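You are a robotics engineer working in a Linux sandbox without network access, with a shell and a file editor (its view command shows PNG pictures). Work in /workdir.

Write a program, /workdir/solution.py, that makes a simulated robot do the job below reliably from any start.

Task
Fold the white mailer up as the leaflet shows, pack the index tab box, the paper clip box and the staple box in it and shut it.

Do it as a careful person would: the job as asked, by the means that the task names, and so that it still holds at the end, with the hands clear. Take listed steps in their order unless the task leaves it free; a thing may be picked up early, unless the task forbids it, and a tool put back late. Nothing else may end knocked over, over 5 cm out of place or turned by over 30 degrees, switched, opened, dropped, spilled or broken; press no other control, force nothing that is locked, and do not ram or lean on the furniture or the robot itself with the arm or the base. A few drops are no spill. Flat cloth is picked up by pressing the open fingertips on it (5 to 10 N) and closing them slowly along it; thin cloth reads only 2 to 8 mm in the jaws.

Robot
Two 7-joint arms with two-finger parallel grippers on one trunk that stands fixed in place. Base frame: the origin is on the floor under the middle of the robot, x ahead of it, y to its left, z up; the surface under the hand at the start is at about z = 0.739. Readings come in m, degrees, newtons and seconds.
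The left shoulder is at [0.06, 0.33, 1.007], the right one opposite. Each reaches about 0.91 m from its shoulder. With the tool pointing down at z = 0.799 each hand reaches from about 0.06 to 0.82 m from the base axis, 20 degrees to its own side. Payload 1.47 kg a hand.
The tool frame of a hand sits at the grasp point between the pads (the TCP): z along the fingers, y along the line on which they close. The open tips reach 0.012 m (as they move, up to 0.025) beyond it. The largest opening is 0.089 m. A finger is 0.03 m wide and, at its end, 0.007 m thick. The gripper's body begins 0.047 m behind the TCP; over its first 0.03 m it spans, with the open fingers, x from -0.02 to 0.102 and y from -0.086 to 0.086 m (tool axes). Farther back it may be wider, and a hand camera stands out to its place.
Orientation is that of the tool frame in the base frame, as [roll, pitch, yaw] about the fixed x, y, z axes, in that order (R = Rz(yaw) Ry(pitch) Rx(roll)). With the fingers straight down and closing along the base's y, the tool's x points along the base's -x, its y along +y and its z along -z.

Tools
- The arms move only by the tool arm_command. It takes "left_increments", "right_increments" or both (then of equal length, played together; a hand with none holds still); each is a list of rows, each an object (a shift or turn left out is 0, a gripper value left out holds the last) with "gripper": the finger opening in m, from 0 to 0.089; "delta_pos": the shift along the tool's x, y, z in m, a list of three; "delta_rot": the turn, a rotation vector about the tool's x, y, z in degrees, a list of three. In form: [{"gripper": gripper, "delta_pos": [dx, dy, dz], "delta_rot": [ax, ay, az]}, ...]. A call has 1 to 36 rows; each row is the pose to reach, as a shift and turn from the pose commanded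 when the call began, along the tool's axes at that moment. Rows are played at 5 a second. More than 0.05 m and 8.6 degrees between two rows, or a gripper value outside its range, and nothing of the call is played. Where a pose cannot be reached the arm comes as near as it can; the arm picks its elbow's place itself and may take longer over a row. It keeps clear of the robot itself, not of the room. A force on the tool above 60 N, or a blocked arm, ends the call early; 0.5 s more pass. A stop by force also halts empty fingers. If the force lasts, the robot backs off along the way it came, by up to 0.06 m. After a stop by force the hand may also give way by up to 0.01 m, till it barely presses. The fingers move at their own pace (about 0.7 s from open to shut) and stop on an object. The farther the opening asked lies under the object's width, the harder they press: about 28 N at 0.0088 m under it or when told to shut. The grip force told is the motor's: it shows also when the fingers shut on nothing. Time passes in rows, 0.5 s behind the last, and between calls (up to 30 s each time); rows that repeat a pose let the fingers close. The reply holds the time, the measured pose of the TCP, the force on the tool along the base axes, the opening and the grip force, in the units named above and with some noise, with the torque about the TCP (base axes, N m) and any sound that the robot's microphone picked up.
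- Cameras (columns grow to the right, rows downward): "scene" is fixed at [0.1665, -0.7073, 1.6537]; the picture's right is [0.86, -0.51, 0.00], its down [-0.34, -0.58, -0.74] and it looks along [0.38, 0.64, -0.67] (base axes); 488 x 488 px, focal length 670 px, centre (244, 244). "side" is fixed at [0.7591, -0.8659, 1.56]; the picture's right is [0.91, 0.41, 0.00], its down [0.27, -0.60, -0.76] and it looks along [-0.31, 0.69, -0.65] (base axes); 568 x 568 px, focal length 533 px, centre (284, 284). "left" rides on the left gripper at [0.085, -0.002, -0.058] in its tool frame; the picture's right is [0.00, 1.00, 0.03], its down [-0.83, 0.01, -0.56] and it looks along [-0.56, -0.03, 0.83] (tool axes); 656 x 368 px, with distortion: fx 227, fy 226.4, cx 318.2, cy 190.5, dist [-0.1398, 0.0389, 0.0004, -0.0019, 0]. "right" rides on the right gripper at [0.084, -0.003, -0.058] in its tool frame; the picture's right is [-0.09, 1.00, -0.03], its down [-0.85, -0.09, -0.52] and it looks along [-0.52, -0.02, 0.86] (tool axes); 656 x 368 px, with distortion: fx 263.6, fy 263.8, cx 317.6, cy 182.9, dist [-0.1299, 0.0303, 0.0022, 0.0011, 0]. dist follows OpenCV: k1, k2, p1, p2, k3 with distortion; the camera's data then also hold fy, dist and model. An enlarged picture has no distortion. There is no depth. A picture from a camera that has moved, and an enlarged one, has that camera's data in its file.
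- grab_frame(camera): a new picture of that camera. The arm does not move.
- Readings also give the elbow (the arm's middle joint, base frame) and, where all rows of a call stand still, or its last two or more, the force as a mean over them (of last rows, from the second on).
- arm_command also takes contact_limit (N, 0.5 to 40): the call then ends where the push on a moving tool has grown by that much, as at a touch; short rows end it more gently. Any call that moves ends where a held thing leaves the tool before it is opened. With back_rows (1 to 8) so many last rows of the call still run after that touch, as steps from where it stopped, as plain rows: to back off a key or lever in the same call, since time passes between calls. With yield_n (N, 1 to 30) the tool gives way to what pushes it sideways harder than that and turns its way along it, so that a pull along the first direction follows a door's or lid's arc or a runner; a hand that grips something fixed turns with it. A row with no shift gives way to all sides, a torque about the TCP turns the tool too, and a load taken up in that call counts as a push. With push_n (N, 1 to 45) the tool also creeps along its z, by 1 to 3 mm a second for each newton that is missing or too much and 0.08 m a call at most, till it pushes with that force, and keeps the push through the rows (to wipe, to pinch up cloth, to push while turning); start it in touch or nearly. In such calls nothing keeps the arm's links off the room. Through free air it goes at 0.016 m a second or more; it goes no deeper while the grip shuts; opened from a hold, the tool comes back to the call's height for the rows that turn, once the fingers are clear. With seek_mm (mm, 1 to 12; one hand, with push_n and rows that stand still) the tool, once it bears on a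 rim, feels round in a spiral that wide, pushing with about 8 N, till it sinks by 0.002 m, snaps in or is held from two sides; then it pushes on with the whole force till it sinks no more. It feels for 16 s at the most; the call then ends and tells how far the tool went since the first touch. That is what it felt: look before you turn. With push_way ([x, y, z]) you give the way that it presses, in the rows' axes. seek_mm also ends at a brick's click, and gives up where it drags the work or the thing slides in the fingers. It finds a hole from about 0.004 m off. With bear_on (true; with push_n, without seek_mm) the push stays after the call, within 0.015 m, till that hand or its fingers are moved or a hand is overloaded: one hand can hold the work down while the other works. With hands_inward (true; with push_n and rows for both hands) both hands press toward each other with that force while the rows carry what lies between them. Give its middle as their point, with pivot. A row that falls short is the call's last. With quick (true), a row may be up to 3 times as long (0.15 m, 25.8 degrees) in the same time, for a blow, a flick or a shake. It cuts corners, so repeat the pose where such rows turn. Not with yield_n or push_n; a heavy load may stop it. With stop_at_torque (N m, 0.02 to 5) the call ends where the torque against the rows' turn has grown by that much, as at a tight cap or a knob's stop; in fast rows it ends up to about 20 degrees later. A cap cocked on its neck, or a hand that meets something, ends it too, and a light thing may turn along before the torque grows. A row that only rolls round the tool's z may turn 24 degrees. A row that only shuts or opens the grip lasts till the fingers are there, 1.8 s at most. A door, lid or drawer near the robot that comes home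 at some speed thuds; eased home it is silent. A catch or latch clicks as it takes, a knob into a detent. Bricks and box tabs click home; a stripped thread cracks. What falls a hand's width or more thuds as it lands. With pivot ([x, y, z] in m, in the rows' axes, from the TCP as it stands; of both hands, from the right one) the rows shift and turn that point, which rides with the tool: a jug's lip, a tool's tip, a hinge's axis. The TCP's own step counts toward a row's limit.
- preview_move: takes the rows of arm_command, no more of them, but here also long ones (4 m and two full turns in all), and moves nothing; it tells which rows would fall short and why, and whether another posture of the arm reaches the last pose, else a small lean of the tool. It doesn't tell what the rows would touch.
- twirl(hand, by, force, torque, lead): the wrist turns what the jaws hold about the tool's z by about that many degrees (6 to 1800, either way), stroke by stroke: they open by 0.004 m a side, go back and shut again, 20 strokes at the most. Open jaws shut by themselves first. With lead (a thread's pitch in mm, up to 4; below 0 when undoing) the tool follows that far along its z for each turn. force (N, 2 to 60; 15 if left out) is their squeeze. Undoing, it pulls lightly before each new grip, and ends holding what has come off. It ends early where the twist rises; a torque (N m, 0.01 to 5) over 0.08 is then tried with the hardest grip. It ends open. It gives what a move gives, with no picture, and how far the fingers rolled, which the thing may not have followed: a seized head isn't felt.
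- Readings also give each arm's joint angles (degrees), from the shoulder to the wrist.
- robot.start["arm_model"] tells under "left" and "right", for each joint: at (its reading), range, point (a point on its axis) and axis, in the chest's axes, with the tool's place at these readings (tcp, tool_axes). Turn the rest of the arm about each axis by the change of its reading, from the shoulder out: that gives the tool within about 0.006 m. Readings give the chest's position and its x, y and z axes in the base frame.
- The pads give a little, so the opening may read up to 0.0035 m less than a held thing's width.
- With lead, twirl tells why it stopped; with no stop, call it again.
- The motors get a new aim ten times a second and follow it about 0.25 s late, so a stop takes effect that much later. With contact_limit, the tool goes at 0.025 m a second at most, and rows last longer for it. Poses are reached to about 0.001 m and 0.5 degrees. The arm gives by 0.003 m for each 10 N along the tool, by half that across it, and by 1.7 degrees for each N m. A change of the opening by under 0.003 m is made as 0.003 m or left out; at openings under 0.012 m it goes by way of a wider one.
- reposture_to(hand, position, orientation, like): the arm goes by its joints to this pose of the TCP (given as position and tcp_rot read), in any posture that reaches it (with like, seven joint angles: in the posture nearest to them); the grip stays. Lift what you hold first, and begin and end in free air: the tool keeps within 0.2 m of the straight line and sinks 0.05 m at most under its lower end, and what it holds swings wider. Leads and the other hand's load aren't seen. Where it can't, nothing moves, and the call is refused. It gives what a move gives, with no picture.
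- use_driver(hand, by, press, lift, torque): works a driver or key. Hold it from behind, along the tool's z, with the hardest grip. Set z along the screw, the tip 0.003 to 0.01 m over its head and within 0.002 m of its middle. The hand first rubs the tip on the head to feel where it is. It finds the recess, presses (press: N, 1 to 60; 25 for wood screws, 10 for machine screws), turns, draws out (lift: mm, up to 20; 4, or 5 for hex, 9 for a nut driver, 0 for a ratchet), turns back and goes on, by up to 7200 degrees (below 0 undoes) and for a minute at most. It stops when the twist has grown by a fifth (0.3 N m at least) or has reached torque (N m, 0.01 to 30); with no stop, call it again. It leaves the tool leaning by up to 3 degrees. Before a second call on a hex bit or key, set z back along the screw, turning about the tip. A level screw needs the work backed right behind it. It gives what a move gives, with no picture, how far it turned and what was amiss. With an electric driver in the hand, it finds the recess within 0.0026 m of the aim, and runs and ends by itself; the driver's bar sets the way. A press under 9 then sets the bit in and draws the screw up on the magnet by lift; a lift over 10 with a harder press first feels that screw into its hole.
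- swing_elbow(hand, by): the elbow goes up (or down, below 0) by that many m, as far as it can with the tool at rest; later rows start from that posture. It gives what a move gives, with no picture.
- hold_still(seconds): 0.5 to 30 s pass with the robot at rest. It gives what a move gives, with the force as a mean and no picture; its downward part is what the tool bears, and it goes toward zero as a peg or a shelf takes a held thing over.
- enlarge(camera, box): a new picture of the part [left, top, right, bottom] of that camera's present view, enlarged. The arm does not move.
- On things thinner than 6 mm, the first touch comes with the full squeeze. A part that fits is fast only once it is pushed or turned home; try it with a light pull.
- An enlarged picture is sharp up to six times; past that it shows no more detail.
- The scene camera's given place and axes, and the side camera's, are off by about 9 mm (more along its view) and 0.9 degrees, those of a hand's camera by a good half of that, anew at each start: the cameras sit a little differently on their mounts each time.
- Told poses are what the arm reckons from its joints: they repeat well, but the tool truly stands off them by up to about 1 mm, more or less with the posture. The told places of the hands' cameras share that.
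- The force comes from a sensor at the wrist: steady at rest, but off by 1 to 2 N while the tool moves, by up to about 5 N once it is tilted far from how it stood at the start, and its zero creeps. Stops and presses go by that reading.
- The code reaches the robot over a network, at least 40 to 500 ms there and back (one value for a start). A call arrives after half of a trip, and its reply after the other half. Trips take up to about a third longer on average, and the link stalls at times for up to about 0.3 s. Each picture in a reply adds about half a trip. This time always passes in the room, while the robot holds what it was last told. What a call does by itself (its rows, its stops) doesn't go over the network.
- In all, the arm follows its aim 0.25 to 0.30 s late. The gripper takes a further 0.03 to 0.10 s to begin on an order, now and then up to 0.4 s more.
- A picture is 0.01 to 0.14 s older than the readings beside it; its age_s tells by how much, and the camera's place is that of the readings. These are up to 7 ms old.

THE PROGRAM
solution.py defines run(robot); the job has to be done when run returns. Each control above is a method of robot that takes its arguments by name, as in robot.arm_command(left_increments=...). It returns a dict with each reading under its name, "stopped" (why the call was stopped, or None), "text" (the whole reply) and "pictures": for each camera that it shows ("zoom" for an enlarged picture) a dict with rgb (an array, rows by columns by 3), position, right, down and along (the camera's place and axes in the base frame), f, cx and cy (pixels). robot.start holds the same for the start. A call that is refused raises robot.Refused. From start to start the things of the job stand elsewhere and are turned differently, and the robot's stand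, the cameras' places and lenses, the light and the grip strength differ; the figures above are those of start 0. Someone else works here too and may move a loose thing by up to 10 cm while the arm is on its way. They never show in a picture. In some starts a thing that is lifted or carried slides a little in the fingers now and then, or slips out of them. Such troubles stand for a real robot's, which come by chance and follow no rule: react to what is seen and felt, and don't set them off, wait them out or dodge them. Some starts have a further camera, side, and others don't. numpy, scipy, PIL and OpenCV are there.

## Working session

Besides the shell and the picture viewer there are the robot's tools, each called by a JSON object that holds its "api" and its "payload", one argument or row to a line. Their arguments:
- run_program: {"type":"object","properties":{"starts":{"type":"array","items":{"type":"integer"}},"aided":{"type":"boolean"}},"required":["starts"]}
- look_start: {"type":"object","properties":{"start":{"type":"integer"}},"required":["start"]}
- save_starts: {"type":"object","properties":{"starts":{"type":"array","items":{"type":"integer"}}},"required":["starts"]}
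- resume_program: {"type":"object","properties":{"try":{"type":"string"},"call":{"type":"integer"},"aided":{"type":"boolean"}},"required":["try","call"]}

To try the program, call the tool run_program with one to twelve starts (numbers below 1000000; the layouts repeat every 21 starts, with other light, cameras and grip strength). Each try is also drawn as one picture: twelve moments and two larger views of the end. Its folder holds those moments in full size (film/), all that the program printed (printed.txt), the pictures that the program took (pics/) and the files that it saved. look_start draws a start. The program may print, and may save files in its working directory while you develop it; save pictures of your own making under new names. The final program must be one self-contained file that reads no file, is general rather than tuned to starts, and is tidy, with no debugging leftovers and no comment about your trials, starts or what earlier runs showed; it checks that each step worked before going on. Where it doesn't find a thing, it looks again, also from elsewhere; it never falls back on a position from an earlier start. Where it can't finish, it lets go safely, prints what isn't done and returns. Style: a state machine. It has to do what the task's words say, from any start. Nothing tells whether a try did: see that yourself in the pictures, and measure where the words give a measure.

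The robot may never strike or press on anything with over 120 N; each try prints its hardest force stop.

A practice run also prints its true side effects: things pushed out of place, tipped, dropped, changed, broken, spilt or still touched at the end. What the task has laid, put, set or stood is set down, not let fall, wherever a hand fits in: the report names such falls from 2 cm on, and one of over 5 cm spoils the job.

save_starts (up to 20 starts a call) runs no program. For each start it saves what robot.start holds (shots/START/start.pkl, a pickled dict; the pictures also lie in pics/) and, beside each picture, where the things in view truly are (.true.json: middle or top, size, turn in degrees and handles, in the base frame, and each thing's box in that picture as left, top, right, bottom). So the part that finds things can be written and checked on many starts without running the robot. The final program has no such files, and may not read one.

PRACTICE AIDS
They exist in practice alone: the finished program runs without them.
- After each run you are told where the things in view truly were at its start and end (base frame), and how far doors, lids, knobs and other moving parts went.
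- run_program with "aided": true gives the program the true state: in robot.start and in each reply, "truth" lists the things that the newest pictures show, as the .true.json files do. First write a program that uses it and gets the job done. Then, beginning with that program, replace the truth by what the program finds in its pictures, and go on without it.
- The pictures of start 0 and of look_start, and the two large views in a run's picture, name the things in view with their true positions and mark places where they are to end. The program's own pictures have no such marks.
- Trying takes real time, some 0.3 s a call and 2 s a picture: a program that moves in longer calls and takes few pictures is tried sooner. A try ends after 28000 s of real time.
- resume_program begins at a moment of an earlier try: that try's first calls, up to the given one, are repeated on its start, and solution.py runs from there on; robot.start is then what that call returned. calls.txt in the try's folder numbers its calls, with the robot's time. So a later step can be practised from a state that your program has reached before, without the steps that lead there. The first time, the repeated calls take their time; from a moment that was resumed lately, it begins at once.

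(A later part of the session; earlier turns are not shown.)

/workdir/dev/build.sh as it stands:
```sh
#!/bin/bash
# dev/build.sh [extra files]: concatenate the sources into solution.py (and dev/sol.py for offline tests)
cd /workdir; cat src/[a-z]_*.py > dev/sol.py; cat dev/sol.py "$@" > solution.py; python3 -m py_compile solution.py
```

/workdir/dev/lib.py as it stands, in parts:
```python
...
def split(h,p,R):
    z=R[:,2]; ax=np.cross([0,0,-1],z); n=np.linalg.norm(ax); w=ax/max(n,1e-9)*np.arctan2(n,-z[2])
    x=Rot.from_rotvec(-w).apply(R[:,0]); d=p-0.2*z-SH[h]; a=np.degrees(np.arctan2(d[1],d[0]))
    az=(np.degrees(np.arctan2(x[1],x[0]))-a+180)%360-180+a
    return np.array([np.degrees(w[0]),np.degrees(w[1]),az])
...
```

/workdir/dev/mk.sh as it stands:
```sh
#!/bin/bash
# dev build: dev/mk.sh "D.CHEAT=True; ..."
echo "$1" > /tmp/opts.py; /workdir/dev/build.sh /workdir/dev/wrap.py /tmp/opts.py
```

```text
truly, at the end (base frame, m): white mailer middle [0.443, -0.001, 0.751], turned 89.0 degrees; index tab box middle [0.433, -0.001, 0.76], turned 179.0 degrees; white mailer inside top [0.439, -0.001, 0.752], turned 89.0 degrees; paper clip box middle [0.433, 0.0, 0.776], turned 179.0 degrees; staple box middle [0.433, -0.002, 0.792], turned 179.0 degrees; white mailer left wall top middle [0.442, -0.092, 0.815], turned to 94.8 degrees (shut 90.0, open 0.0); white mailer right wall top middle [0.444, 0.089, 0.815], turned to 92.6 degrees (shut 90.0, open 0.0); white mailer left front ear middle [0.473, -0.092, 0.782], turned to 89.5 degrees (shut 90.0, open 0.0); white mailer right front ear middle [0.475, 0.088, 0.782], turned to 89.5 degrees (shut 90.0, open 0.0); white mailer left outer wall middle [0.442, -0.095, 0.783], turned to 89.6 degrees (shut 90.0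, open 0.0); white mailer right outer wall middle [0.444, 0.092, 0.783], turned to 89.6 degrees (shut 90.0, open 0.0); white mailer left inner wall middle [0.442, -0.088, 0.783], turned to 85.3 degrees (shut 90.0, open 0.0); white mailer left lid wing middle [0.441, -0.084, 0.789], turned to 88.2 degrees (shut 90.0, open 0.0); white mailer right inner wall middle [0.444, 0.085, 0.783], turned to 86.8 degrees (shut 90.0, open 0.0); white mailer right lid wing middle [0.443, 0.081, 0.789], turned to 89.1 degrees (shut 90.0, open 0.0); white mailer left back ear middle [0.413, -0.091, 0.781], turned to 89.5 degrees (shut 90.0, open 0.0)
truly, parts that move: white mailer tuck flap turns from 90 (shut) to 0 (open) degrees: -0 at the start, -2 to 111.8 on the way, 88.2 at the end; white mailer left lid wing turns from 90 (shut) to 0 (open) degrees: 0 at the start, 0 to 97.2 on the way, 88.2 at the end; white mailer lid turns from 90 (shut) to 0 (open) degrees: -0 at the start, -8.2 to 91.4 on the way, 91.4 at the end; white mailer right lid wing turns from 90 (shut) to 0 (open) degrees: 0 at the start, 0 to 97.2 on the way, 89.1 at the end; white mailer right inner wall turns from 90 (shut) to 0 (open) degrees: 0 at the start, 0 to 109.6 on the way, 86.8 at the end; white mailer right back ear turns from 90 (shut) to 0 (open) degrees: 0 at the start, -20.3 to 172 on the way, 89.5 at the end; white mailer right wall top turns from 90 (shut) to 0 (open) degrees: 0 at the start, 0 to 98.5 on the way, 92.6 at the end; white mailer right outer wall turns from 90 (shut) to 0 (open) degrees: -0 at the start, -0.1 to 90.4 on the way, 89.6 at the end
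The mailer is folded, packed and shut.

start 339: the program ran to its end; ended at 804 s after 538 calls; force stops 0; side effects: none; picture: runs/127_start339/film.png
truly, at the start (base frame, m): white mailer middle [0.615, -0.018, 0.738], turned 111.0 degrees; index tab box middle [0.648, -0.339, 0.745], turned -50.0 degrees; white mailer inside top [0.611, -0.019, 0.74], turned 111.0 degrees; paper clip box middle [0.497, 0.319, 0.745], turned -104.0 degrees; staple box middle [0.574, -0.254, 0.744], turned 93.0 degrees; white mailer left lid wing middle [0.493, -0.178, 0.738], turned to 0.0 degrees (shut 90.0, open 0.0); white mailer left back ear middle [0.576, -0.154, 0.738], turned to 0.0 degrees (shut 90.0, open 0.0); white mailer lid middle [0.455, -0.079, 0.738], turned to -0.0 degrees (shut 90.0, open 0.0); white mailer left wall top middle [0.673, -0.169, 0.738], turned to 0.0 degrees (shut 90.0, open 0.0); white mailer left outer wall middle [0.66, -0.135, 0.738], turned to -0.0 degrees (shut 90.0, open 0.0); white mailer back wall middle [0.534, -0.049, 0.738], turned to -0.0 degrees (shut 90.0, open 0.0); white mailer left inner wall middle [0.685, -0.202, 0.738], turned to 0.0 degrees (shut 90.0, open 0.0); white mailer tuck flap middle [0.379, -0.108, 0.738], turned to -0.0 degrees (shut 90.0, open 0.0); white mailer left front ear middle [0.735, -0.094, 0.738], turned to -0.0 degrees (shut 90.0, open 0.0); white mailer right lid wing middle [0.417, 0.02, 0.738], turned to 0.0 degrees (shut 90.0, open 0.0); white mailer right back ear middle [0.495, 0.058, 0.738], turned to 0.0 degrees (shut 90.0, open 0.0)
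truly, at the end (base frame, m): white mailer middle [0.436, -0.002, 0.738], turned 89.0 degrees; index tab box middle [0.429, 0.0, 0.748], turned -1.0 degrees; white mailer inside top [0.432, -0.002, 0.74], turned 89.0 degrees; paper clip box middle [0.429, -0.002, 0.765], turned 179.0 degrees; staple box middle [0.429, -0.001, 0.781], turned -1.0 degrees; white mailer left wall top middle [0.435, -0.092, 0.803], turned to 94.0 degrees (shut 90.0, open 0.0); white mailer right wall top middle [0.437, 0.088, 0.803], turned to 93.0 degrees (shut 90.0, open 0.0); white mailer left front ear middle [0.465, -0.093, 0.77], turned to 89.5 degrees (shut 90.0, open 0.0); white mailer right front ear middle [0.468, 0.087, 0.77], turned to 89.5 degrees (shut 90.0, open 0.0); white mailer left outer wall middle [0.435, -0.096, 0.771], turned to 89.6 degrees (shut 90.0, open 0.0); white mailer right outer wall middle [0.437, 0.091, 0.771], turned to 89.6 degrees (shut 90.0, open 0.0); white mailer left inner wall middle [0.435, -0.089, 0.771], turned to 85.3 degrees (shut 90.0, open 0.0); white mailer left lid wing middle [0.433, -0.085, 0.777], turned to 89.0 degrees (shut 90.0, open 0.0); white mailer right inner wall middle [0.437, 0.084, 0.771], turned to 86.4 degrees (shut 90.0, open 0.0); white mailer right lid wing middle [0.436, 0.08, 0.777], turned to 89.1 degrees (shut 90.0, open 0.0); white mailer left back ear middle [0.405, -0.092, 0.769], turned to 89.5 degrees (shut 90.0, open 0.0)
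truly, parts that move: white mailer left lid wing turns from 90 (shut) to 0 (open) degrees: 0 at the start, 0 to 97.2 on the way, 89 at the end; white mailer left back ear turns from 90 (shut) to 0 (open) degrees: 0 at the start, -19.3 to 169.6 on the way, 89.5 at the end; white mailer lid turns from 90 (shut) to 0 (open) degrees: -0 at the start, -8.9 to 91.4 on the way, 91.4 at the end; white mailer left wall top turns from 90 (shut) to 0 (open) degrees: 0 at the start, 0 to 99.1 on the way, 94 at the end; white mailer left outer wall turns from 90 (shut) to 0 (open) degrees: -0 at the start, -0.1 to 90.5 on the way, 89.6 at the end; white mailer back wall turns from 90 (shut) to 0 (open) degrees: -0 at the start, -0 to 144.7 on the way, 91.2 at the end; white mailer left inner wall turns from 90 (shut) to 0 (open) degrees: 0 at the start, 0 to 107.5 on the way, 85.3 at the end; white mailer tuck flap turns from 90 (shut) to 0 (open) degrees: -0 at the start, -1.8 to 111.6 on the way, 88.2 at the end
The mailer is folded, packed and shut.

start 340: the program ran to its end; ended at 918 s after 648 calls; force stops 0; side effects: none; picture: runs/127_start340/film.png
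truly, at the start (base frame, m): white mailer middle [0.602, -0.057, 0.734], turned 32.0 degrees; index tab box middle [0.856, -0.114, 0.741], turned 180.0 degrees; white mailer inside top [0.6, -0.053, 0.736], turned 32.0 degrees; paper clip box middle [0.651, 0.346, 0.74], turned -43.0 degrees; staple box middle [0.561, -0.268, 0.74], turned 118.0 degrees; white mailer left inner wall middle [0.435, -0.162, 0.734], turned to 0.0 degrees (shut 90.0, open 0.0); white mailer left wall top middle [0.465, -0.143, 0.734], turned to 0.0 degrees (shut 90.0, open 0.0); white mailer tuck flap middle [0.468, 0.157, 0.734], turned to -0.0 degrees (shut 90.0, open 0.0); white mailer left outer wall middle [0.495, -0.124, 0.734], turned to -0.0 degrees (shut 90.0, open 0.0); white mailer lid middle [0.511, 0.088, 0.734], turned to -0.0 degrees (shut 90.0, open 0.0); white mailer left lid wing middle [0.421, 0.032, 0.734], turned to 0.0 degrees (shut 90.0, open 0.0); white mailer left front ear middle [0.551, -0.189, 0.734], turned to -0.0 degrees (shut 90.0, open 0.0); white mailer left back ear middle [0.46, -0.045, 0.734], turned to 0.0 degrees (shut 90.0, open 0.0); white mailer right lid wing middle [0.6, 0.145, 0.734], turned to 0.0 degrees (shut 90.0, open 0.0); white mailer back wall middle [0.556, 0.017, 0.734], turned to -0.0 degrees (shut 90.0, open 0.0); white mailer right back ear middle [0.653, 0.076, 0.734], turned to 0.0 degrees (shut 90.0, open 0.0)
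truly, at the end (base frame, m): white mailer middle [0.439, -0.001, 0.734], turned 90.0 degrees; index tab box middle [0.432, -0.001, 0.744], turned 180.0 degrees; white mailer inside top [0.435, -0.001, 0.736], turned 90.0 degrees; paper clip box middle [0.435, -0.002, 0.76], turned -179.0 degrees; staple box middle [0.436, -0.002, 0.775], turned 180.0 degrees; white mailer left wall top middle [0.439, -0.092, 0.799], turned to 94.7 degrees (shut 90.0, open 0.0); white mailer right wall top middle [0.439, 0.089, 0.799], turned to 92.8 degrees (shut 90.0, open 0.0); white mailer left front ear middle [0.47, -0.091, 0.766], turned to 89.5 degrees (shut 90.0, open 0.0); white mailer right front ear middle [0.47, 0.089, 0.766], turned to 89.5 degrees (shut 90.0, open 0.0); white mailer left outer wall middle [0.439, -0.095, 0.767], turned to 89.6 degrees (shut 90.0, open 0.0); white mailer right outer wall middle [0.439, 0.092, 0.767], turned to 89.6 degrees (shut 90.0, open 0.0); white mailer left inner wall middle [0.439, -0.088, 0.767], turned to 85.7 degrees (shut 90.0, open 0.0); white mailer left lid wing middle [0.438, -0.084, 0.773], turned to 88.0 degrees (shut 90.0, open 0.0); white mailer right inner wall middle [0.439, 0.085, 0.767], turned to 86.6 degrees (shut 90.0, open 0.0); white mailer right lid wing middle [0.438, 0.081, 0.773], turned to 89.1 degrees (shut 90.0, open 0.0); white mailer left back ear middle [0.41, -0.091, 0.765], turned to 89.5 degrees (shut 90.0, open 0.0)
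truly, parts that move: white mailer left inner wall turns from 90 (shut) to 0 (open) degrees: 0 at the start, 0 to 107.4 on the way, 85.7 at the end; white mailer left wall top turns from 90 (shut) to 0 (open) degrees: 0 at the start, 0 to 99.1 on the way, 94.7 at the end; white mailer tuck flap turns from 90 (shut) to 0 (open) degrees: -0 at the start, -2 to 113.4 on the way, 88.2 at the end; white mailer left outer wall turns from 90 (shut) to 0 (open) degrees: -0 at the start, -0.1 to 90.4 on the way, 89.6 at the end; white mailer lid turns from 90 (shut) to 0 (open) degrees: -0 at the start, -8.3 to 91.4 on the way, 91.4 at the end; white mailer left lid wing turns from 90 (shut) to 0 (open) degrees: 0 at the start, 0 to 96.3 on the way, 88 at the end; white mailer left front ear turns from 90 (shut) to 0 (open) degrees: -0 at the start, -17.8 to 172 on the way, 89.5 at the end; white mailer left back ear turns from 90 (shut) to 0 (open) degrees: 0 at the start, -21.1 to 169.2 on the way, 89.5 at the end
Could not lift the back wall: it has slipped off the finger.
The mailer is folded, packed and shut.

start 341: the program ran to its end; ended at 912 s after 567 calls; force stops 0; side effects: kit clips was dropped, not set down; paper clip box was let fall 6 cm into its place; picture: runs/127_start341/film.png
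truly, at the start (base frame, m): white mailer middle [0.54, -0.046, 0.751], turned -68.0 degrees; index tab box middle [0.886, -0.343, 0.757], turned 169.0 degrees; white mailer inside top [0.543, -0.045, 0.753], turned -68.0 degrees; paper clip box middle [0.524, 0.33, 0.758], turned -17.0 degrees; staple box middle [0.415, -0.259, 0.758], turned -91.0 degrees; white mailer left inner wall middle [0.465, 0.136, 0.751], turned to 0.0 degrees (shut 90.0, open 0.0); white mailer left wall top middle [0.478, 0.104, 0.751], turned to 0.0 degrees (shut 90.0, open 0.0); white mailer left outer wall middle [0.492, 0.071, 0.751], turned to -0.0 degrees (shut 90.0, open 0.0); white mailer left front ear middle [0.418, 0.027, 0.751], turned to -0.0 degrees (shut 90.0, open 0.0); white mailer right inner wall middle [0.614, -0.228, 0.751], turned to 0.0 degrees (shut 90.0, open 0.0); white mailer left back ear middle [0.575, 0.092, 0.751], turned to 0.0 degrees (shut 90.0, open 0.0); white mailer right wall top middle [0.601, -0.196, 0.751], turned to 0.0 degrees (shut 90.0, open 0.0); white mailer right front ear middle [0.504, -0.184, 0.751], turned to -0.0 degrees (shut 90.0, open 0.0); white mailer right outer wall middle [0.587, -0.163, 0.751], turned to -0.0 degrees (shut 90.0, open 0.0); white mailer left lid wing middle [0.658, 0.117, 0.751], turned to 0.0 degrees (shut 90.0, open 0.0); white mailer front wall middle [0.46, -0.079, 0.751], turned to 0.0 degrees (shut 90.0, open 0.0)
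truly, at the end (base frame, m): white mailer middle [0.428, 0.001, 0.751], turned 89.0 degrees; index tab box middle [0.421, 0.0, 0.76], turned 179.0 degrees; white mailer inside top [0.424, 0.001, 0.753], turned 89.0 degrees; paper clip box middle [0.428, -0.003, 0.777], turned 1.0 degrees; staple box middle [0.422, 0.0, 0.793], turned 179.0 degrees; white mailer left wall top middle [0.426, -0.09, 0.816], turned to 93.6 degrees (shut 90.0, open 0.0); white mailer right wall top middle [0.43, 0.091, 0.816], turned to 92.9 degrees (shut 90.0, open 0.0); white mailer right front ear middle [0.46, 0.09, 0.782], turned to 89.5 degrees (shut 90.0, open 0.0); white mailer left front ear middle [0.457, -0.09, 0.782], turned to 89.5 degrees (shut 90.0, open 0.0); white mailer left outer wall middle [0.426, -0.093, 0.784], turned to 89.6 degrees (shut 90.0, open 0.0); white mailer right outer wall middle [0.43, 0.094, 0.784], turned to 89.6 degrees (shut 90.0, open 0.0); white mailer left inner wall middle [0.426, -0.086, 0.784], turned to 85.7 degrees (shut 90.0, open 0.0); white mailer right inner wall middle [0.43, 0.087, 0.784], turned to 86.4 degrees (shut 90.0, open 0.0); white mailer left lid wing middle [0.425, -0.082, 0.79], turned to 89.0 degrees (shut 90.0, open 0.0); white mailer right lid wing middle [0.428, 0.083, 0.79], turned to 89.1 degrees (shut 90.0, open 0.0); white mailer left back ear middle [0.397, -0.089, 0.782], turned to 89.5 degrees (shut 90.0, open 0.0)
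truly, parts that move: white mailer left inner wall turns from 90 (shut) to 0 (open) degrees: 0 at the start, 0 to 108.5 on the way, 85.7 at the end; white mailer left wall top turns from 90 (shut) to 0 (open) degrees: 0 at the start, 0 to 98.7 on the way, 93.6 at the end; white mailer left outer wall turns from 90 (shut) to 0 (open) degrees: -0 at the start, -0.8 to 90.5 on the way, 89.6 at the end; white mailer left front ear turns from 90 (shut) to 0 (open) degrees: -0 at the start, -10.9 to 172 on the way, 89.5 at the end; white mailer right inner wall turns from 90 (shut) to 0 (open) degrees: 0 at the start, 0 to 109.8 on the way, 86.4 at the end; white mailer left back ear turns from 90 (shut) to 0 (open) degrees: 0 at the start, -13.8 to 169.1 on the way, 89.5 at the end; white mailer right wall top turns from 90 (shut) to 0 (open) degrees: 0 at the start, 0 to 99.2 on the way, 92.9 at the end; white mailer right front ear turns from 90 (shut) to 0 (open) degrees: -0 at the start, -10.9 to 172 on the way, 89.5 at the end
Could not pack the paper clip box: the box has slipped out of the fingers.
The mailer is folded, packed and shut.

start 342: the program ran to its end; ended at 1006 s after 591 calls; force stops 0; side effects: none; picture: runs/127_start342/film.png
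truly, at the start (base frame, m): white mailer middle [0.647, -0.03, 0.738], turned 45.0 degrees; index tab box middle [0.669, 0.376, 0.745], turned 28.0 degrees; white mailer inside top [0.644, -0.027, 0.74], turned 45.0 degrees; paper clip box middle [0.615, -0.296, 0.745], turned 93.0 degrees; staple box middle [0.747, -0.183, 0.745], turned 16.0 degrees; white mailer left inner wall middle [0.508, -0.17, 0.738], turned to 0.0 degrees (shut 90.0, open 0.0); white mailer tuck flap middle [0.467, 0.148, 0.738], turned to -0.0 degrees (shut 90.0, open 0.0); white mailer left wall top middle [0.532, -0.145, 0.738], turned to 0.0 degrees (shut 90.0, open 0.0); white mailer lid middle [0.525, 0.091, 0.738], turned to -0.0 degrees (shut 90.0, open 0.0); white mailer left outer wall middle [0.558, -0.119, 0.738], turned to -0.0 degrees (shut 90.0, open 0.0); white mailer left back ear middle [0.506, -0.051, 0.738], turned to 0.0 degrees (shut 90.0, open 0.0); white mailer left lid wing middle [0.45, 0.016, 0.738], turned to 0.0 degrees (shut 90.0, open 0.0); white mailer right lid wing middle [0.6, 0.166, 0.738], turned to 0.0 degrees (shut 90.0, open 0.0); white mailer left front ear middle [0.627, -0.171, 0.738], turned to -0.0 degrees (shut 90.0, open 0.0); white mailer back wall middle [0.585, 0.031, 0.738], turned to -0.0 degrees (shut 90.0, open 0.0); white mailer right back ear middle [0.667, 0.111, 0.738], turned to 0.0 degrees (shut 90.0, open 0.0)
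truly, at the end (base frame, m): white mailer middle [0.432, -0.003, 0.738], turned 90.0 degrees; index tab box middle [0.43, -0.003, 0.748], turned -1.0 degrees; white mailer inside top [0.428, -0.003, 0.74], turned 90.0 degrees; paper clip box middle [0.427, -0.003, 0.764], turned -1.0 degrees; staple box middle [0.427, -0.002, 0.78], turned -1.0 degrees; white mailer left wall top middle [0.432, -0.093, 0.803], turned to 93.7 degrees (shut 90.0, open 0.0); white mailer right wall top middle [0.432, 0.088, 0.803], turned to 92.8 degrees (shut 90.0, open 0.0); white mailer left front ear middle [0.463, -0.093, 0.77], turned to 89.5 degrees (shut 90.0, open 0.0); white mailer right front ear middle [0.463, 0.087, 0.77], turned to 89.5 degrees (shut 90.0, open 0.0); white mailer left outer wall middle [0.432, -0.096, 0.771], turned to 89.6 degrees (shut 90.0, open 0.0); white mailer right outer wall middle [0.432, 0.091, 0.771], turned to 89.6 degrees (shut 90.0, open 0.0); white mailer left inner wall middle [0.432, -0.089, 0.771], turned to 85.7 degrees (shut 90.0, open 0.0); white mailer left lid wing middle [0.431, -0.085, 0.777], turned to 89.0 degrees (shut 90.0, open 0.0); white mailer right inner wall middle [0.432, 0.084, 0.771], turned to 86.6 degrees (shut 90.0, open 0.0); white mailer right lid wing middle [0.431, 0.08, 0.777], turned to 89.1 degrees (shut 90.0, open 0.0); white mailer left back ear middle [0.403, -0.093, 0.769], turned to 89.5 degrees (shut 90.0, open 0.0)
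truly, parts that move: white mailer left inner wall turns from 90 (shut) to 0 (open) degrees: 0 at the start, 0 to 107.7 on the way, 85.7 at the end; white mailer tuck flap turns from 90 (shut) to 0 (open) degrees: -0 at the start, -1.8 to 110.9 on the way, 88.2 at the end; white mailer left wall top turns from 90 (shut) to 0 (open) degrees: 0 at the start, 0 to 99.2 on the way, 93.7 at the end; white mailer lid turns from 90 (shut) to 0 (open) degrees: -0 at the start, -8.3 to 91.4 on the way, 91.4 at the end; white mailer left outer wall turns from 90 (shut) to 0 (open) degrees: -0 at the start, -0.1 to 90.5 on the way, 89.6 at the end; white mailer left back ear turns from 90 (shut) to 0 (open) degrees: 0 at the start, -18.8 to 169.9 on the way, 89.5 at the end; white mailer left lid wing turns from 90 (shut) to 0 (open) degrees: 0 at the start, -0.1 to 97.1 on the way, 89 at the end; white mailer right lid wing turns from 90 (shut) to 0 (open) degrees: 0 at the start, 0 to 97.2 on the way, 89.1 at the end
Could not lift the back wall: it has slipped off the finger.
The mailer is folded, packed and shut.

start 343: the program ran to its end; ended at 767 s after 537 calls; force stops 0; side effects: none; picture: runs/127_start343/film.png
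truly, at the start (base frame, m): white mailer middle [0.493, -0.097, 0.738], turned 2.0 degrees; index tab box middle [0.63, -0.316, 0.745], turned -8.0 degrees; white mailer inside top [0.493, -0.093, 0.74], turned 2.0 degrees; paper clip box middle [0.85, -0.167, 0.745], turned -2.0 degrees; staple box middle [0.713, 0.242, 0.745], turned -103.0 degrees; white mailer front wall middle [0.496, -0.183, 0.738], turned to 0.0 degrees (shut 90.0, open 0.0); white mailer left front ear middle [0.382, -0.186, 0.738], turned to -0.0 degrees (shut 90.0, open 0.0); white mailer right front ear middle [0.61, -0.179, 0.738], turned to -0.0 degrees (shut 90.0, open 0.0); white mailer left outer wall middle [0.367, -0.101, 0.738], turned to -0.0 degrees (shut 90.0, open 0.0); white mailer left wall top middle [0.331, -0.103, 0.738], turned to 0.0 degrees (shut 90.0, open 0.0); white mailer tuck flap middle [0.485, 0.155, 0.738], turned to -0.0 degrees (shut 90.0, open 0.0); white mailer left inner wall middle [0.296, -0.104, 0.738], turned to 0.0 degrees (shut 90.0, open 0.0); white mailer right outer wall middle [0.619, -0.093, 0.738], turned to -0.0 degrees (shut 90.0, open 0.0); white mailer lid middle [0.487, 0.074, 0.738], turned to -0.0 degrees (shut 90.0, open 0.0); white mailer left lid wing middle [0.381, 0.071, 0.738], turned to 0.0 degrees (shut 90.0, open 0.0); white mailer right wall top middle [0.655, -0.092, 0.738], turned to 0.0 degrees (shut 90.0, open 0.0)
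truly, at the end (base frame, m): white mailer middle [0.435, -0.001, 0.738], turned 88.0 degrees; index tab box middle [0.431, -0.003, 0.748], turned -2.0 degrees; white mailer inside top [0.431, -0.001, 0.74], turned 88.0 degrees; paper clip box middle [0.429, -0.001, 0.764], turned -2.0 degrees; staple box middle [0.429, -0.001, 0.78], turned 178.0 degrees; white mailer left wall top middle [0.431, -0.091, 0.803], turned to 94.5 degrees (shut 90.0, open 0.0); white mailer right wall top middle [0.438, 0.089, 0.803], turned to 92.8 degrees (shut 90.0, open 0.0); white mailer left front ear middle [0.462, -0.092, 0.77], turned to 89.5 degrees (shut 90.0, open 0.0); white mailer right front ear middle [0.469, 0.088, 0.77], turned to 89.5 degrees (shut 90.0, open 0.0); white mailer left outer wall middle [0.431, -0.094, 0.771], turned to 89.6 degrees (shut 90.0, open 0.0); white mailer right outer wall middle [0.438, 0.093, 0.771], turned to 89.6 degrees (shut 90.0, open 0.0); white mailer left inner wall middle [0.431, -0.087, 0.771], turned to 84.9 degrees (shut 90.0, open 0.0); white mailer left lid wing middle [0.43, -0.083, 0.777], turned to 89.0 degrees (shut 90.0, open 0.0); white mailer right inner wall middle [0.438, 0.085, 0.771], turned to 86.6 degrees (shut 90.0, open 0.0); white mailer right lid wing middle [0.437, 0.081, 0.777], turned to 89.1 degrees (shut 90.0, open 0.0); white mailer left back ear middle [0.402, -0.09, 0.769], turned to 89.5 degrees (shut 90.0, open 0.0)
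truly, parts that move: white mailer front wall turns from 90 (shut) to 0 (open) degrees: 0 at the start, 0 to 142.7 on the way, 89.2 at the end; white mailer left front ear turns from 90 (shut) to 0 (open) degrees: -0 at the start, -13.1 to 172 on the way, 89.5 at the end; white mailer right front ear turns from 90 (shut) to 0 (open) degrees: -0 at the start, -13.1 to 172 on the way, 89.5 at the end; white mailer left outer wall turns from 90 (shut) to 0 (open) degrees: -0 at the start, -0.1 to 90.5 on the way, 89.6 at the end; white mailer left wall top turns from 90 (shut) to 0 (open) degrees: 0 at the start, 0 to 99.2 on the way, 94.5 at the end; white mailer tuck flap turns from 90 (shut) to 0 (open) degrees: -0 at the start, -1.6 to 110.6 on the way, 88.2 at the end; white mailer left inner wall turns from 90 (shut) to 0 (open) degrees: 0 at the start, 0 to 107.8 on the way, 84.9 at the end; white mailer right outer wall turns from 90 (shut) to 0 (open) degrees: -0 at the start, -0.4 to 90.4 on the way, 89.6 at the end
The mailer is folded, packed and shut.

start 344: the program ran to its end; ended at 788 s after 504 calls; force stops 0; side effects: none; picture: runs/127_start344/film.png
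truly, at the start (base frame, m): white mailer middle [0.546, -0.181, 0.748], turned 82.0 degrees; index tab box middle [0.637, 0.094, 0.754], turned -111.0 degrees; white mailer inside top [0.543, -0.18, 0.749], turned 82.0 degrees; paper clip box middle [0.684, -0.465, 0.756], turned -133.0 degrees; staple box middle [0.59, -0.49, 0.755], turned 149.0 degrees; white mailer right back ear middle [0.478, -0.056, 0.748], turned to 0.0 degrees (shut 90.0, open 0.0); white mailer right lid wing middle [0.391, -0.052, 0.748], turned to 0.0 degrees (shut 90.0, open 0.0); white mailer right wall top middle [0.569, -0.02, 0.748], turned to 0.0 degrees (shut 90.0, open 0.0); white mailer right outer wall middle [0.564, -0.056, 0.748], turned to -0.0 degrees (shut 90.0, open 0.0); white mailer right inner wall middle [0.574, 0.015, 0.748], turned to 0.0 degrees (shut 90.0, open 0.0); white mailer back wall middle [0.461, -0.169, 0.748], turned to -0.0 degrees (shut 90.0, open 0.0); white mailer lid middle [0.377, -0.157, 0.748], turned to -0.0 degrees (shut 90.0, open 0.0); white mailer left inner wall middle [0.519, -0.376, 0.748], turned to 0.0 degrees (shut 90.0, open 0.0); white mailer left back ear middle [0.446, -0.281, 0.748], turned to 0.0 degrees (shut 90.0, open 0.0); white mailer left wall top middle [0.524, -0.341, 0.748], turned to 0.0 degrees (shut 90.0, open 0.0); white mailer right front ear middle [0.647, -0.08, 0.748], turned to -0.0 degrees (shut 90.0, open 0.0)
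truly, at the end (base frame, m): white mailer middle [0.435, 0.0, 0.748], turned 89.0 degrees; index tab box middle [0.433, 0.0, 0.757], turned 0.0 degrees; white mailer inside top [0.431, 0.0, 0.749], turned 89.0 degrees; paper clip box middle [0.43, 0.001, 0.774], turned 179.0 degrees; staple box middle [0.43, 0.0, 0.791], turned 179.0 degrees; white mailer left wall top middle [0.434, -0.09, 0.813], turned to 93.7 degrees (shut 90.0, open 0.0); white mailer right wall top middle [0.437, 0.09, 0.813], turned to 93.3 degrees (shut 90.0, open 0.0); white mailer left front ear middle [0.464, -0.091, 0.779], turned to 89.5 degrees (shut 90.0, open 0.0); white mailer right front ear middle [0.467, 0.089, 0.779], turned to 89.5 degrees (shut 90.0, open 0.0); white mailer left outer wall middle [0.433, -0.094, 0.781], turned to 89.6 degrees (shut 90.0, open 0.0); white mailer right outer wall middle [0.437, 0.093, 0.781], turned to 89.6 degrees (shut 90.0, open 0.0); white mailer left inner wall middle [0.434, -0.087, 0.781], turned to 85.6 degrees (shut 90.0, open 0.0); white mailer left lid wing middle [0.432, -0.083, 0.787], turned to 89.0 degrees (shut 90.0, open 0.0); white mailer right inner wall middle [0.437, 0.086, 0.781], turned to 86.1 degrees (shut 90.0, open 0.0); white mailer right lid wing middle [0.435, 0.082, 0.787], turned to 89.1 degrees (shut 90.0, open 0.0); white mailer left back ear middle [0.404, -0.09, 0.779], turned to 89.5 degrees (shut 90.0, open 0.0)
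truly, parts that move: white mailer right back ear turns from 90 (shut) to 0 (open) degrees: 0 at the start, -21.8 to 172 on the way, 89.5 at the end; white mailer right lid wing turns from 90 (shut) to 0 (open) degrees: 0 at the start, 0 to 98.1 on the way, 89.1 at the end; white mailer right wall top turns from 90 (shut) to 0 (open) degrees: 0 at the start, 0 to 99.1 on the way, 93.3 at the end; white mailer right outer wall turns from 90 (shut) to 0 (open) degrees: -0 at the start, -0 to 90.5 on the way, 89.6 at the end; white mailer right inner wall turns from 90 (shut) to 0 (open) degrees: 0 at the start, 0 to 104.4 on the way, 86.1 at the end; white mailer back wall turns from 90 (shut) to 0 (open) degrees: -0 at the start, -0 to 145.6 on the way, 91.2 at the end; white mailer lid turns from 90 (shut) to 0 (open) degrees: -0 at the start, -8.6 to 91.4 on the way, 91.4 at the end; white mailer left inner wall turns from 90 (shut) to 0 (open) degrees: 0 at the start, 0 to 109.4 on the way, 85.6 at the end
The mailer is folded, packed and shut.
```

```bash
cd /workdir
cat dev/gr.py; dev/mk.sh "D.UNTIL='fold the wings'"
```

```text
import re,sys,glob
for r in sys.argv[1:]:
  for d in sorted(glob.glob('/workdir/runs/%s*'%r)):
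    cur=[];name=''
    for l in open(d+'/log.txt'):
        m=re.match(r'\s+box\d+ (\w+).*size (\S+ \S+)',l)
        if m and not cur: name=m.group(1)+' '+m.group(2).split()[1]
        m=re.match(r'#\d+ t=\d+ (pick_up|park|pack|lower_into_tray|set_down) .* o(\S+)',l)
        if m:
            t=m.group(2)+('!' if 'left the' in l else '')+('CRACK' if 'crack' in l else '')
            if m.group(1)=='pick_up': cur.append(t)
            elif cur: cur.append('>'+t)
        elif cur and (l.startswith(('!!','==')) or 'box' in l[:6]):
            if len(cur)>3:
                i=next((k for k,c in enumerate(cur) if '/' in c),len(cur)); print(d[-8:],name,' '.join(cur[max(i-1,2):][:11]))
            cur=[]
```

{"api": "run_program", "payload": {
  "starts": [334,341,333],
  "aided": true
}}

```text
start 334: the program ran to its end; ended at 899 s after 608 calls; force stops 0; side effects: kit staples broken; picture: runs/128_start334/film.png
truly, at the start (base frame, m): white mailer middle [0.518, -0.089, 0.75], turned -105.0 degrees; index tab box middle [0.602, -0.426, 0.757], turned -107.0 degrees; white mailer inside top [0.522, -0.09, 0.752], turned -105.0 degrees; paper clip box middle [0.849, -0.23, 0.757], turned 19.0 degrees; staple box middle [0.559, 0.209, 0.757], turned 7.0 degrees; white mailer left front ear middle [0.466, 0.043, 0.75], turned to -0.0 degrees (shut 90.0, open 0.0); white mailer right inner wall middle [0.466, -0.279, 0.75], turned to 0.0 degrees (shut 90.0, open 0.0); white mailer right wall top middle [0.475, -0.245, 0.75], turned to 0.0 degrees (shut 90.0, open 0.0); white mailer front wall middle [0.435, -0.066, 0.75], turned to 0.0 degrees (shut 90.0, open 0.0); white mailer right front ear middle [0.406, -0.176, 0.75], turned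 to -0.0 degrees (shut 90.0, open 0.0); white mailer right outer wall middle [0.485, -0.21, 0.75], turned to -0.0 degrees (shut 90.0, open 0.0); white mailer left outer wall middle [0.551, 0.033, 0.75], turned to -0.0 degrees (shut 90.0, open 0.0); white mailer left wall top middle [0.56, 0.067, 0.75], turned to 0.0 degrees (shut 90.0, open 0.0); white mailer left inner wall middle [0.57, 0.101, 0.75], turned to 0.0 degrees (shut 90.0, open 0.0); white mailer right back ear middle [0.57, -0.221, 0.75], turned to 0.0 degrees (shut 90.0, open 0.0); white mailer left back ear middle [0.63, -0.001, 0.75], turned to 0.0 degrees (shut 90.0, open 0.0)
truly, at the end (base frame, m): white mailer middle [0.447, -0.001, 0.75], turned 90.0 degrees; index tab box middle [0.442, 0.0, 0.76], turned 180.0 degrees; white mailer inside top [0.443, -0.001, 0.752], turned 90.0 degrees; paper clip box middle [0.438, 0.001, 0.777], turned 0.0 degrees; staple box middle [0.435, -0.001, 0.793], turned 0.0 degrees; white mailer front wall middle [0.501, -0.001, 0.783], turned to 89.4 degrees (shut 90.0, open 0.0); white mailer tuck flap middle [0.387, -0.001, 0.949], turned to -1.4 degrees (shut 90.0, open 0.0); white mailer lid middle [0.39, -0.001, 0.868], turned to -1.0 degrees (shut 90.0, open 0.0); white mailer right wall top middle [0.447, 0.09, 0.815], turned to 92.9 degrees (shut 90.0, open 0.0); white mailer left wall top middle [0.447, -0.091, 0.815], turned to 93.8 degrees (shut 90.0, open 0.0); white mailer right front ear middle [0.477, 0.089, 0.782], turned to 89.5 degrees (shut 90.0, open 0.0); white mailer left front ear middle [0.477, -0.091, 0.782], turned to 89.5 degrees (shut 90.0, open 0.0); white mailer right inner wall middle [0.447, 0.086, 0.783], turned to 86.5 degrees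 (shut 90.0, open 0.0); white mailer left inner wall middle [0.447, -0.087, 0.783], turned to 85.5 degrees (shut 90.0, open 0.0); white mailer right lid wing middle [0.39, 0.105, 0.868], turned to -0.2 degrees (shut 90.0, open 0.0); white mailer left lid wing middle [0.391, -0.107, 0.868], turned to 0.7 degrees (shut 90.0, open 0.0)
truly, parts that move: white mailer left front ear turns from 90 (shut) to 0 (open) degrees: -0 at the start, -17.8 to 172 on the way, 89.5 at the end; white mailer right inner wall turns from 90 (shut) to 0 (open) degrees: 0 at the start, 0 to 109.7 on the way, 86.5 at the end; white mailer right wall top turns from 90 (shut) to 0 (open) degrees: 0 at the start, 0 to 98.4 on the way, 92.9 at the end; white mailer front wall turns from 90 (shut) to 0 (open) degrees: 0 at the start, 0 to 144.5 on the way, 89.4 at the end; white mailer right front ear turns from 90 (shut) to 0 (open) degrees: -0 at the start, -17.8 to 172 on the way, 89.5 at the end; white mailer right outer wall turns from 90 (shut) to 0 (open) degrees: -0 at the start, -0.1 to 90.7 on the way, 89.6 at the end; white mailer left outer wall turns from 90 (shut) to 0 (open) degrees: -0 at the start, -0.1 to 90.4 on the way, 89.6 at the end; white mailer left wall top turns from 90 (shut) to 0 (open) degrees: 0 at the start, 0 to 99.1 on the way, 93.8 at the end
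Could not pack the index tab box: the box has slipped out of the fingers.

start 341: the program ran to its end; ended at 816 s after 522 calls; force stops 0; side effects: none; picture: runs/128_start341/film.png
truly, at the start (base frame, m): white mailer middle [0.54, -0.046, 0.751], turned -68.0 degrees; index tab box middle [0.886, -0.343, 0.757], turned 169.0 degrees; white mailer inside top [0.543, -0.045, 0.753], turned -68.0 degrees; paper clip box middle [0.524, 0.33, 0.758], turned -17.0 degrees; staple box middle [0.415, -0.259, 0.758], turned -91.0 degrees; white mailer left inner wall middle [0.465, 0.136, 0.751], turned to 0.0 degrees (shut 90.0, open 0.0); white mailer left wall top middle [0.478, 0.104, 0.751], turned to 0.0 degrees (shut 90.0, open 0.0); white mailer left outer wall middle [0.492, 0.071, 0.751], turned to -0.0 degrees (shut 90.0, open 0.0); white mailer left front ear middle [0.418, 0.027, 0.751], turned to -0.0 degrees (shut 90.0, open 0.0); white mailer right inner wall middle [0.614, -0.228, 0.751], turned to 0.0 degrees (shut 90.0, open 0.0); white mailer left back ear middle [0.575, 0.092, 0.751], turned to 0.0 degrees (shut 90.0, open 0.0); white mailer right wall top middle [0.601, -0.196, 0.751], turned to 0.0 degrees (shut 90.0, open 0.0); white mailer right front ear middle [0.504, -0.184, 0.751], turned to -0.0 degrees (shut 90.0, open 0.0); white mailer right outer wall middle [0.587, -0.163, 0.751], turned to -0.0 degrees (shut 90.0, open 0.0); white mailer left lid wing middle [0.658, 0.117, 0.751], turned to 0.0 degrees (shut 90.0, open 0.0); white mailer front wall middle [0.46, -0.079, 0.751], turned to 0.0 degrees (shut 90.0, open 0.0)
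truly, at the end (base frame, m): white mailer middle [0.449, -0.001, 0.751], turned 90.0 degrees; index tab box middle [0.441, -0.001, 0.76], turned 180.0 degrees; white mailer inside top [0.445, -0.001, 0.753], turned 90.0 degrees; paper clip box middle [0.441, -0.001, 0.777], turned 0.0 degrees; staple box middle [0.44, -0.001, 0.793], turned 180.0 degrees; white mailer front wall middle [0.504, -0.001, 0.783], turned to 89.4 degrees (shut 90.0, open 0.0); white mailer tuck flap middle [0.39, -0.001, 0.95], turned to -1.4 degrees (shut 90.0, open 0.0); white mailer lid middle [0.393, -0.001, 0.869], turned to -1.1 degrees (shut 90.0, open 0.0); white mailer left wall top middle [0.449, -0.091, 0.816], turned to 93.7 degrees (shut 90.0, open 0.0); white mailer right wall top middle [0.449, 0.089, 0.816], turned to 93.0 degrees (shut 90.0, open 0.0); white mailer left front ear middle [0.48, -0.091, 0.782], turned to 89.5 degrees (shut 90.0, open 0.0); white mailer right front ear middle [0.48, 0.089, 0.782], turned to 89.5 degrees (shut 90.0, open 0.0); white mailer left inner wall middle [0.449, -0.088, 0.784], turned to 85.6 degrees (shut 90.0, open 0.0); white mailer right inner wall middle [0.449, 0.085, 0.784], turned to 86.4 degrees (shut 90.0, open 0.0); white mailer left lid wing middle [0.394, -0.107, 0.869], turned to 0.7 degrees (shut 90.0, open 0.0); white mailer right lid wing middle [0.393, 0.105, 0.869], turned to -1.1 degrees (shut 90.0, open 0.0)
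truly, parts that move: white mailer left inner wall turns from 90 (shut) to 0 (open) degrees: 0 at the start, 0 to 108.6 on the way, 85.6 at the end; white mailer left wall top turns from 90 (shut) to 0 (open) degrees: 0 at the start, 0 to 99.5 on the way, 93.7 at the end; white mailer left outer wall turns from 90 (shut) to 0 (open) degrees: -0 at the start, -0.1 to 90.5 on the way, 89.6 at the end; white mailer left front ear turns from 90 (shut) to 0 (open) degrees: -0 at the start, -10.8 to 172 on the way, 89.5 at the end; white mailer right inner wall turns from 90 (shut) to 0 (open) degrees: 0 at the start, 0 to 109.5 on the way, 86.4 at the end; white mailer left back ear turns from 90 (shut) to 0 (open) degrees: 0 at the start, -14.1 to 169.8 on the way, 89.5 at the end; white mailer right wall top turns from 90 (shut) to 0 (open) degrees: 0 at the start, 0 to 98.7 on the way, 93 at the end; white mailer right front ear turns from 90 (shut) to 0 (open) degrees: -0 at the start, -10.8 to 172 on the way, 89.5 at the end

start 333: the program ran to its end; ended at 721 s after 499 calls; force stops 0; side effects: none; picture: runs/128_start333/film.png
truly, at the start (base frame, m): white mailer middle [0.523, 0.182, 0.747], turned -171.0 degrees; index tab box middle [0.872, 0.098, 0.753], turned -167.0 degrees; white mailer inside top [0.524, 0.178, 0.749], turned -171.0 degrees; paper clip box middle [0.6, 0.485, 0.753], turned 138.0 degrees; staple box middle [0.596, -0.186, 0.754], turned 119.0 degrees; white mailer front wall middle [0.51, 0.267, 0.747], turned to 0.0 degrees (shut 90.0, open 0.0); white mailer right front ear middle [0.398, 0.249, 0.747], turned to -0.0 degrees (shut 90.0, open 0.0); white mailer right lid wing middle [0.444,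 -0.004, 0.747], turned to 0.0 degrees (shut 90.0, open 0.0); white mailer left front ear middle [0.623, 0.283, 0.747], turned to -0.0 degrees (shut 90.0, open 0.0); white mailer right back ear middle [0.423, 0.081, 0.747], turned to 0.0 degrees (shut 90.0, open 0.0); white mailer tuck flap middle [0.561, -0.068, 0.747], turned to -0.0 degrees (shut 90.0, open 0.0); white mailer right outer wall middle [0.399, 0.163, 0.747], turned to -0.0 degrees (shut 90.0, open 0.0); white mailer left outer wall middle [0.648, 0.2, 0.747], turned to -0.0 degrees (shut 90.0, open 0.0); white mailer lid middle [0.549, 0.012, 0.747], turned to -0.0 degrees (shut 90.0, open 0.0); white mailer right wall top middle [0.363, 0.158, 0.747], turned to 0.0 degrees (shut 90.0, open 0.0); white mailer left wall top middle [0.683, 0.206, 0.747], turned to 0.0 degrees (shut 90.0, open 0.0)
truly, at the end (base frame, m): white mailer middle [0.449, -0.001, 0.747], turned 90.0 degrees; index tab box middle [0.441, -0.001, 0.756], turned -180.0 degrees; white mailer inside top [0.445, -0.001, 0.749], turned 90.0 degrees; paper clip box middle [0.439, -0.001, 0.772], turned -180.0 degrees; staple box middle [0.44, -0.001, 0.788], turned 180.0 degrees; white mailer front wall middle [0.503, -0.001, 0.779], turned to 89.4 degrees (shut 90.0, open 0.0); white mailer tuck flap middle [0.39, -0.001, 0.946], turned to -1.4 degrees (shut 90.0, open 0.0); white mailer lid middle [0.393, -0.001, 0.865], turned to -1.0 degrees (shut 90.0, open 0.0); white mailer left wall top middle [0.449, -0.092, 0.812], turned to 93.5 degrees (shut 90.0, open 0.0); white mailer right wall top middle [0.449, 0.089, 0.812], turned to 93.0 degrees (shut 90.0, open 0.0); white mailer left front ear middle [0.479, -0.091, 0.778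], turned to 89.5 degrees (shut 90.0, open 0.0); white mailer right front ear middle [0.479, 0.089, 0.778], turned to 89.5 degrees (shut 90.0, open 0.0); white mailer left inner wall middle [0.449, -0.088, 0.78], turned to 85.9 degrees (shut 90.0, open 0.0); white mailer right inner wall middle [0.449, 0.085, 0.78], turned to 86.4 degrees (shut 90.0, open 0.0); white mailer left lid wing middle [0.393, -0.107, 0.865], turned to 0.8 degrees (shut 90.0, open 0.0); white mailer right lid wing middle [0.393, 0.105, 0.865], turned to 0.6 degrees (shut 90.0, open 0.0)
truly, parts that move: white mailer front wall turns from 90 (shut) to 0 (open) degrees: 0 at the start, 0 to 142.6 on the way, 89.4 at the end; white mailer right front ear turns from 90 (shut) to 0 (open) degrees: -0 at the start, -12.8 to 172 on the way, 89.5 at the end; white mailer right lid wing turns from 90 (shut) to 0 (open) degrees: 0 at the start, 0 to 1.5 on the way, 0.6 at the end; white mailer left front ear turns from 90 (shut) to 0 (open) degrees: -0 at the start, -12.8 to 172 on the way, 89.5 at the end; white mailer right back ear turns from 90 (shut) to 0 (open) degrees: 0 at the start, -18.6 to 162.5 on the way, 89.5 at the end; white mailer tuck flap turns from 90 (shut) to 0 (open) degrees: -0 at the start, -1.7 to -0 on the way, -1.4 at the end; white mailer right outer wall turns from 90 (shut) to 0 (open) degrees: -0 at the start, -0.1 to 90.4 on the way, 89.6 at the end; white mailer left outer wall turns from 90 (shut) to 0 (open) degrees: -0 at the start, -0.1 to 90.4 on the way, 89.6 at the end
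```

```bash
cd /workdir && dev/py dev/gr.py 128; grep -H "FAILURE\|crack\|left the tool" runs/128_*/log.txt | cut -c1-260
```

```text
start333 index -0.3 50.0 49.2/1 49.2 49.2/2 49.2/2 49.2/2 >49.2/3 >49.2/2 >49.2/3 >58.8 >58.8
start333 stapl -1.1 36.8 36.8/2 36.8/2 36.8/2 >36.8/2 >36.8/2 >36.8/2 >46.8 >46.8
start333 index -1.2 49.6 49.2/1 49.2 49.2/2 49.2/2 49.2/2 >49.2/2 >49.2/1 >49.2/2 >49.2/2 >49.2/1
start333 paper -2.4 50.0 49.6/1 49.6/2 49.6/2 49.6/3 >49.6/3 >49.6/3 >49.6/2 >49.6/3 >49.6/3 >49.6/3
start333 stapl -0.6 37.6 36.8/1 36.8 36.8/2 36.8/2 36.8/1 >36.8/2 >36.8/2 >36.8/1 >36.8/2 >36.8/2
start334 paper -1.1 45.5 45.5/2 45.5/3 45.5/3 >45.5/3 >45.5/2 >45.5/3 >55.7 >55.7
start334 stapl -1.1 36.5 35.7/1 35.7/1 35.7/2 35.7/1 34.8!CRACK 34.8 33.9 34.5 33.6 32.8
start334 index -0.6 53.1 52.8/1 52.8 52.5/2 52.5/1 51.9/2 51.9/2 >51.3
start334 index -0.4 53.1 52.8/1 52.8 52.5/2 52.5/2 51.9/2 >52.5/2 >52.5/2 >51.9/2 >51.9/2 >51.9/2
start334 paper -1.8 46.1 46.1/2 45.5/2 45.5/3 >45.5/3 >45.5/2 >45.5/2 >45.5/3 >45.5/2 >45.5/2 >56.8
start334 stapl -1.6 32.5 31.9/1 31.9/1 31.6/1 30.7 31.3 30.7/2 30.7/1 >30.7/1 >30.7/2 >30.7/1
start341 index 0.2 49.2 49.5/1 49.5 48.9 48.3 48.3 48.3/2 48.3/2 >48.3/2 >48.3/2 >48.3/2
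start341 stapl 0.1 37.2 36.9/1 36.9/1 36.9/2 36.9/3 36.9/2 >36.9/3 >36.9/3 >36.9/3 >46.5 >46.5
start341 index -0.6 49.2 48.3/1 48.3 48.3 48.3/2 48.3/2 >48.3/2 >48.3/2 >48.3/2 >48.3/2 >48.3/1
start341 paper -1.5 47.1 46.8/2 46.8/1 46.8/2 46.8/3 >46.8/2 >46.8/3 >46.8/2 >46.8/3 >46.8/2 >46.8/2
start341 stapl -0.0 37.2 36.9/2 36.9/1 36.9/2 36.9/2 >36.9/2 >36.9/2 >36.9/2 >36.9/2 >36.9/2 >36.9/2
runs/128_start333/log.txt:#375 t=556 roll_side R(-81.9 -14.5 23.6) F(-0 -0 1) o25.2/2 stopped in row 2 (right hand): the held thing left the tool | r-=99 i-=60
runs/128_start334/log.txt:#65 t=106 pick_up L(-299.0 -38.2 3.7) F(-0 0 -0) o34.8 heard: crack stopped in row 3 (left hand): the held thing left the tool |
runs/128_start334/log.txt:#398 t=598 roll_side R(-72.5 -15.4 35.1) F(-1 0 -1) o44.1/1 stopped in row 2 (right hand): the held thing left the tool | y=-6 r-=96 i-=35
runs/128_start334/log.txt:#401 t=602 roll_side R(-82.2 -15.0 25.6) F(-1 1 1) o24.4/4 stopped in row 2 (right hand): the held thing left the tool | i-=60
runs/128_start334/log.txt:!! FAILURE pack the index tab box : the box has slipped out of the fingers
runs/128_start341/log.txt:#330 t=515 roll_side L(72.1 -13.1 32.8) F(0 -0 1) o44.4/1 stopped in row 2 (left hand): the held thing left the tool | i+=38 be-=90 r+=95
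runs/128_start341/log.txt:#333 t=520 roll_side L(80.9 -16.0 24.7) F(-0 -0 0) o25.2/2 stopped in row 2 (left hand): the held thing left the tool | i+=61 r+=98
runs/128_start341/log.txt:#390 t=618 roll_side R(-73.2 -16.2 35.2) F(-2 -0 -0) o43.2/2 stopped in row 2 (right hand): the held thing left the tool | i-=33 r-=98
```

```bash
cd /workdir; cat > /tmp/t3.py <<'E'
import glob,json,cv2,numpy as np
ims=[]
for r in('127_start341','127_start333'):
    fs=sorted(f for f in glob.glob('/workdir/runs/%s/pics/*.png'%r) if 'left' in f or 'right' in f); sel=[]
    for i,f in enumerate(fs):
        im=cv2.imread(f).astype(int); b,g,rr=im[150:330,250:420].transpose(2,0,1)
        if ((g>rr*1.45)&(g>b*1.3)).mean()>0.1 and i>len(fs)-75: sel.append(f)
    print(r,[f.split('/')[-1] for f in sel])
    for f in (sel+[sel[-1]]*3)[:3]:
        im=cv2.resize(cv2.imread(f)[68:368,130:530],(532,400)); cv2.putText(im,r[-3:]+' '+f.split('/')[-1][:-4],(4,16),0,.55,(0,255,255),1); ims.append(im)
cv2.imwrite('/tmp/o.png',np.vstack([np.hstack(ims[:3]),np.hstack(ims[3:])]))
E
python3 /tmp/t3.py; grep -B3 -A2 "FAILURE" runs/128_start334/log.txt | cut -c1-220
```

```text
127_start341 ['490_left.png', '493_left.png', '528_left.png', '559_right.png']
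127_start333 ['523_left.png']
#446 t=664 pick_up R(-415.4 -156.2 5.6) F(-0 1 0) o51.9/2  |
#447 t=665 pick_up R(-415.6 -156.7 40.9) F(-0 1 -0) o51.9/2  | ind(602 -426 792 y-107 t0)
#448 t=669 lower_into_tray R(-0.1 -131.0 83.2) F(-1 1 0) o51.3  | ind(580 -45 757 y-172 t0)
!! FAILURE pack the index tab box : the box has slipped out of the fingers
#449 t=673 let_go L(420.7 69.3 325.5) F(1 0 0)  |
#450 t=677 let_go R(-0.6 -138.9 189.0) F(-0 1 0) o76.3  |
```

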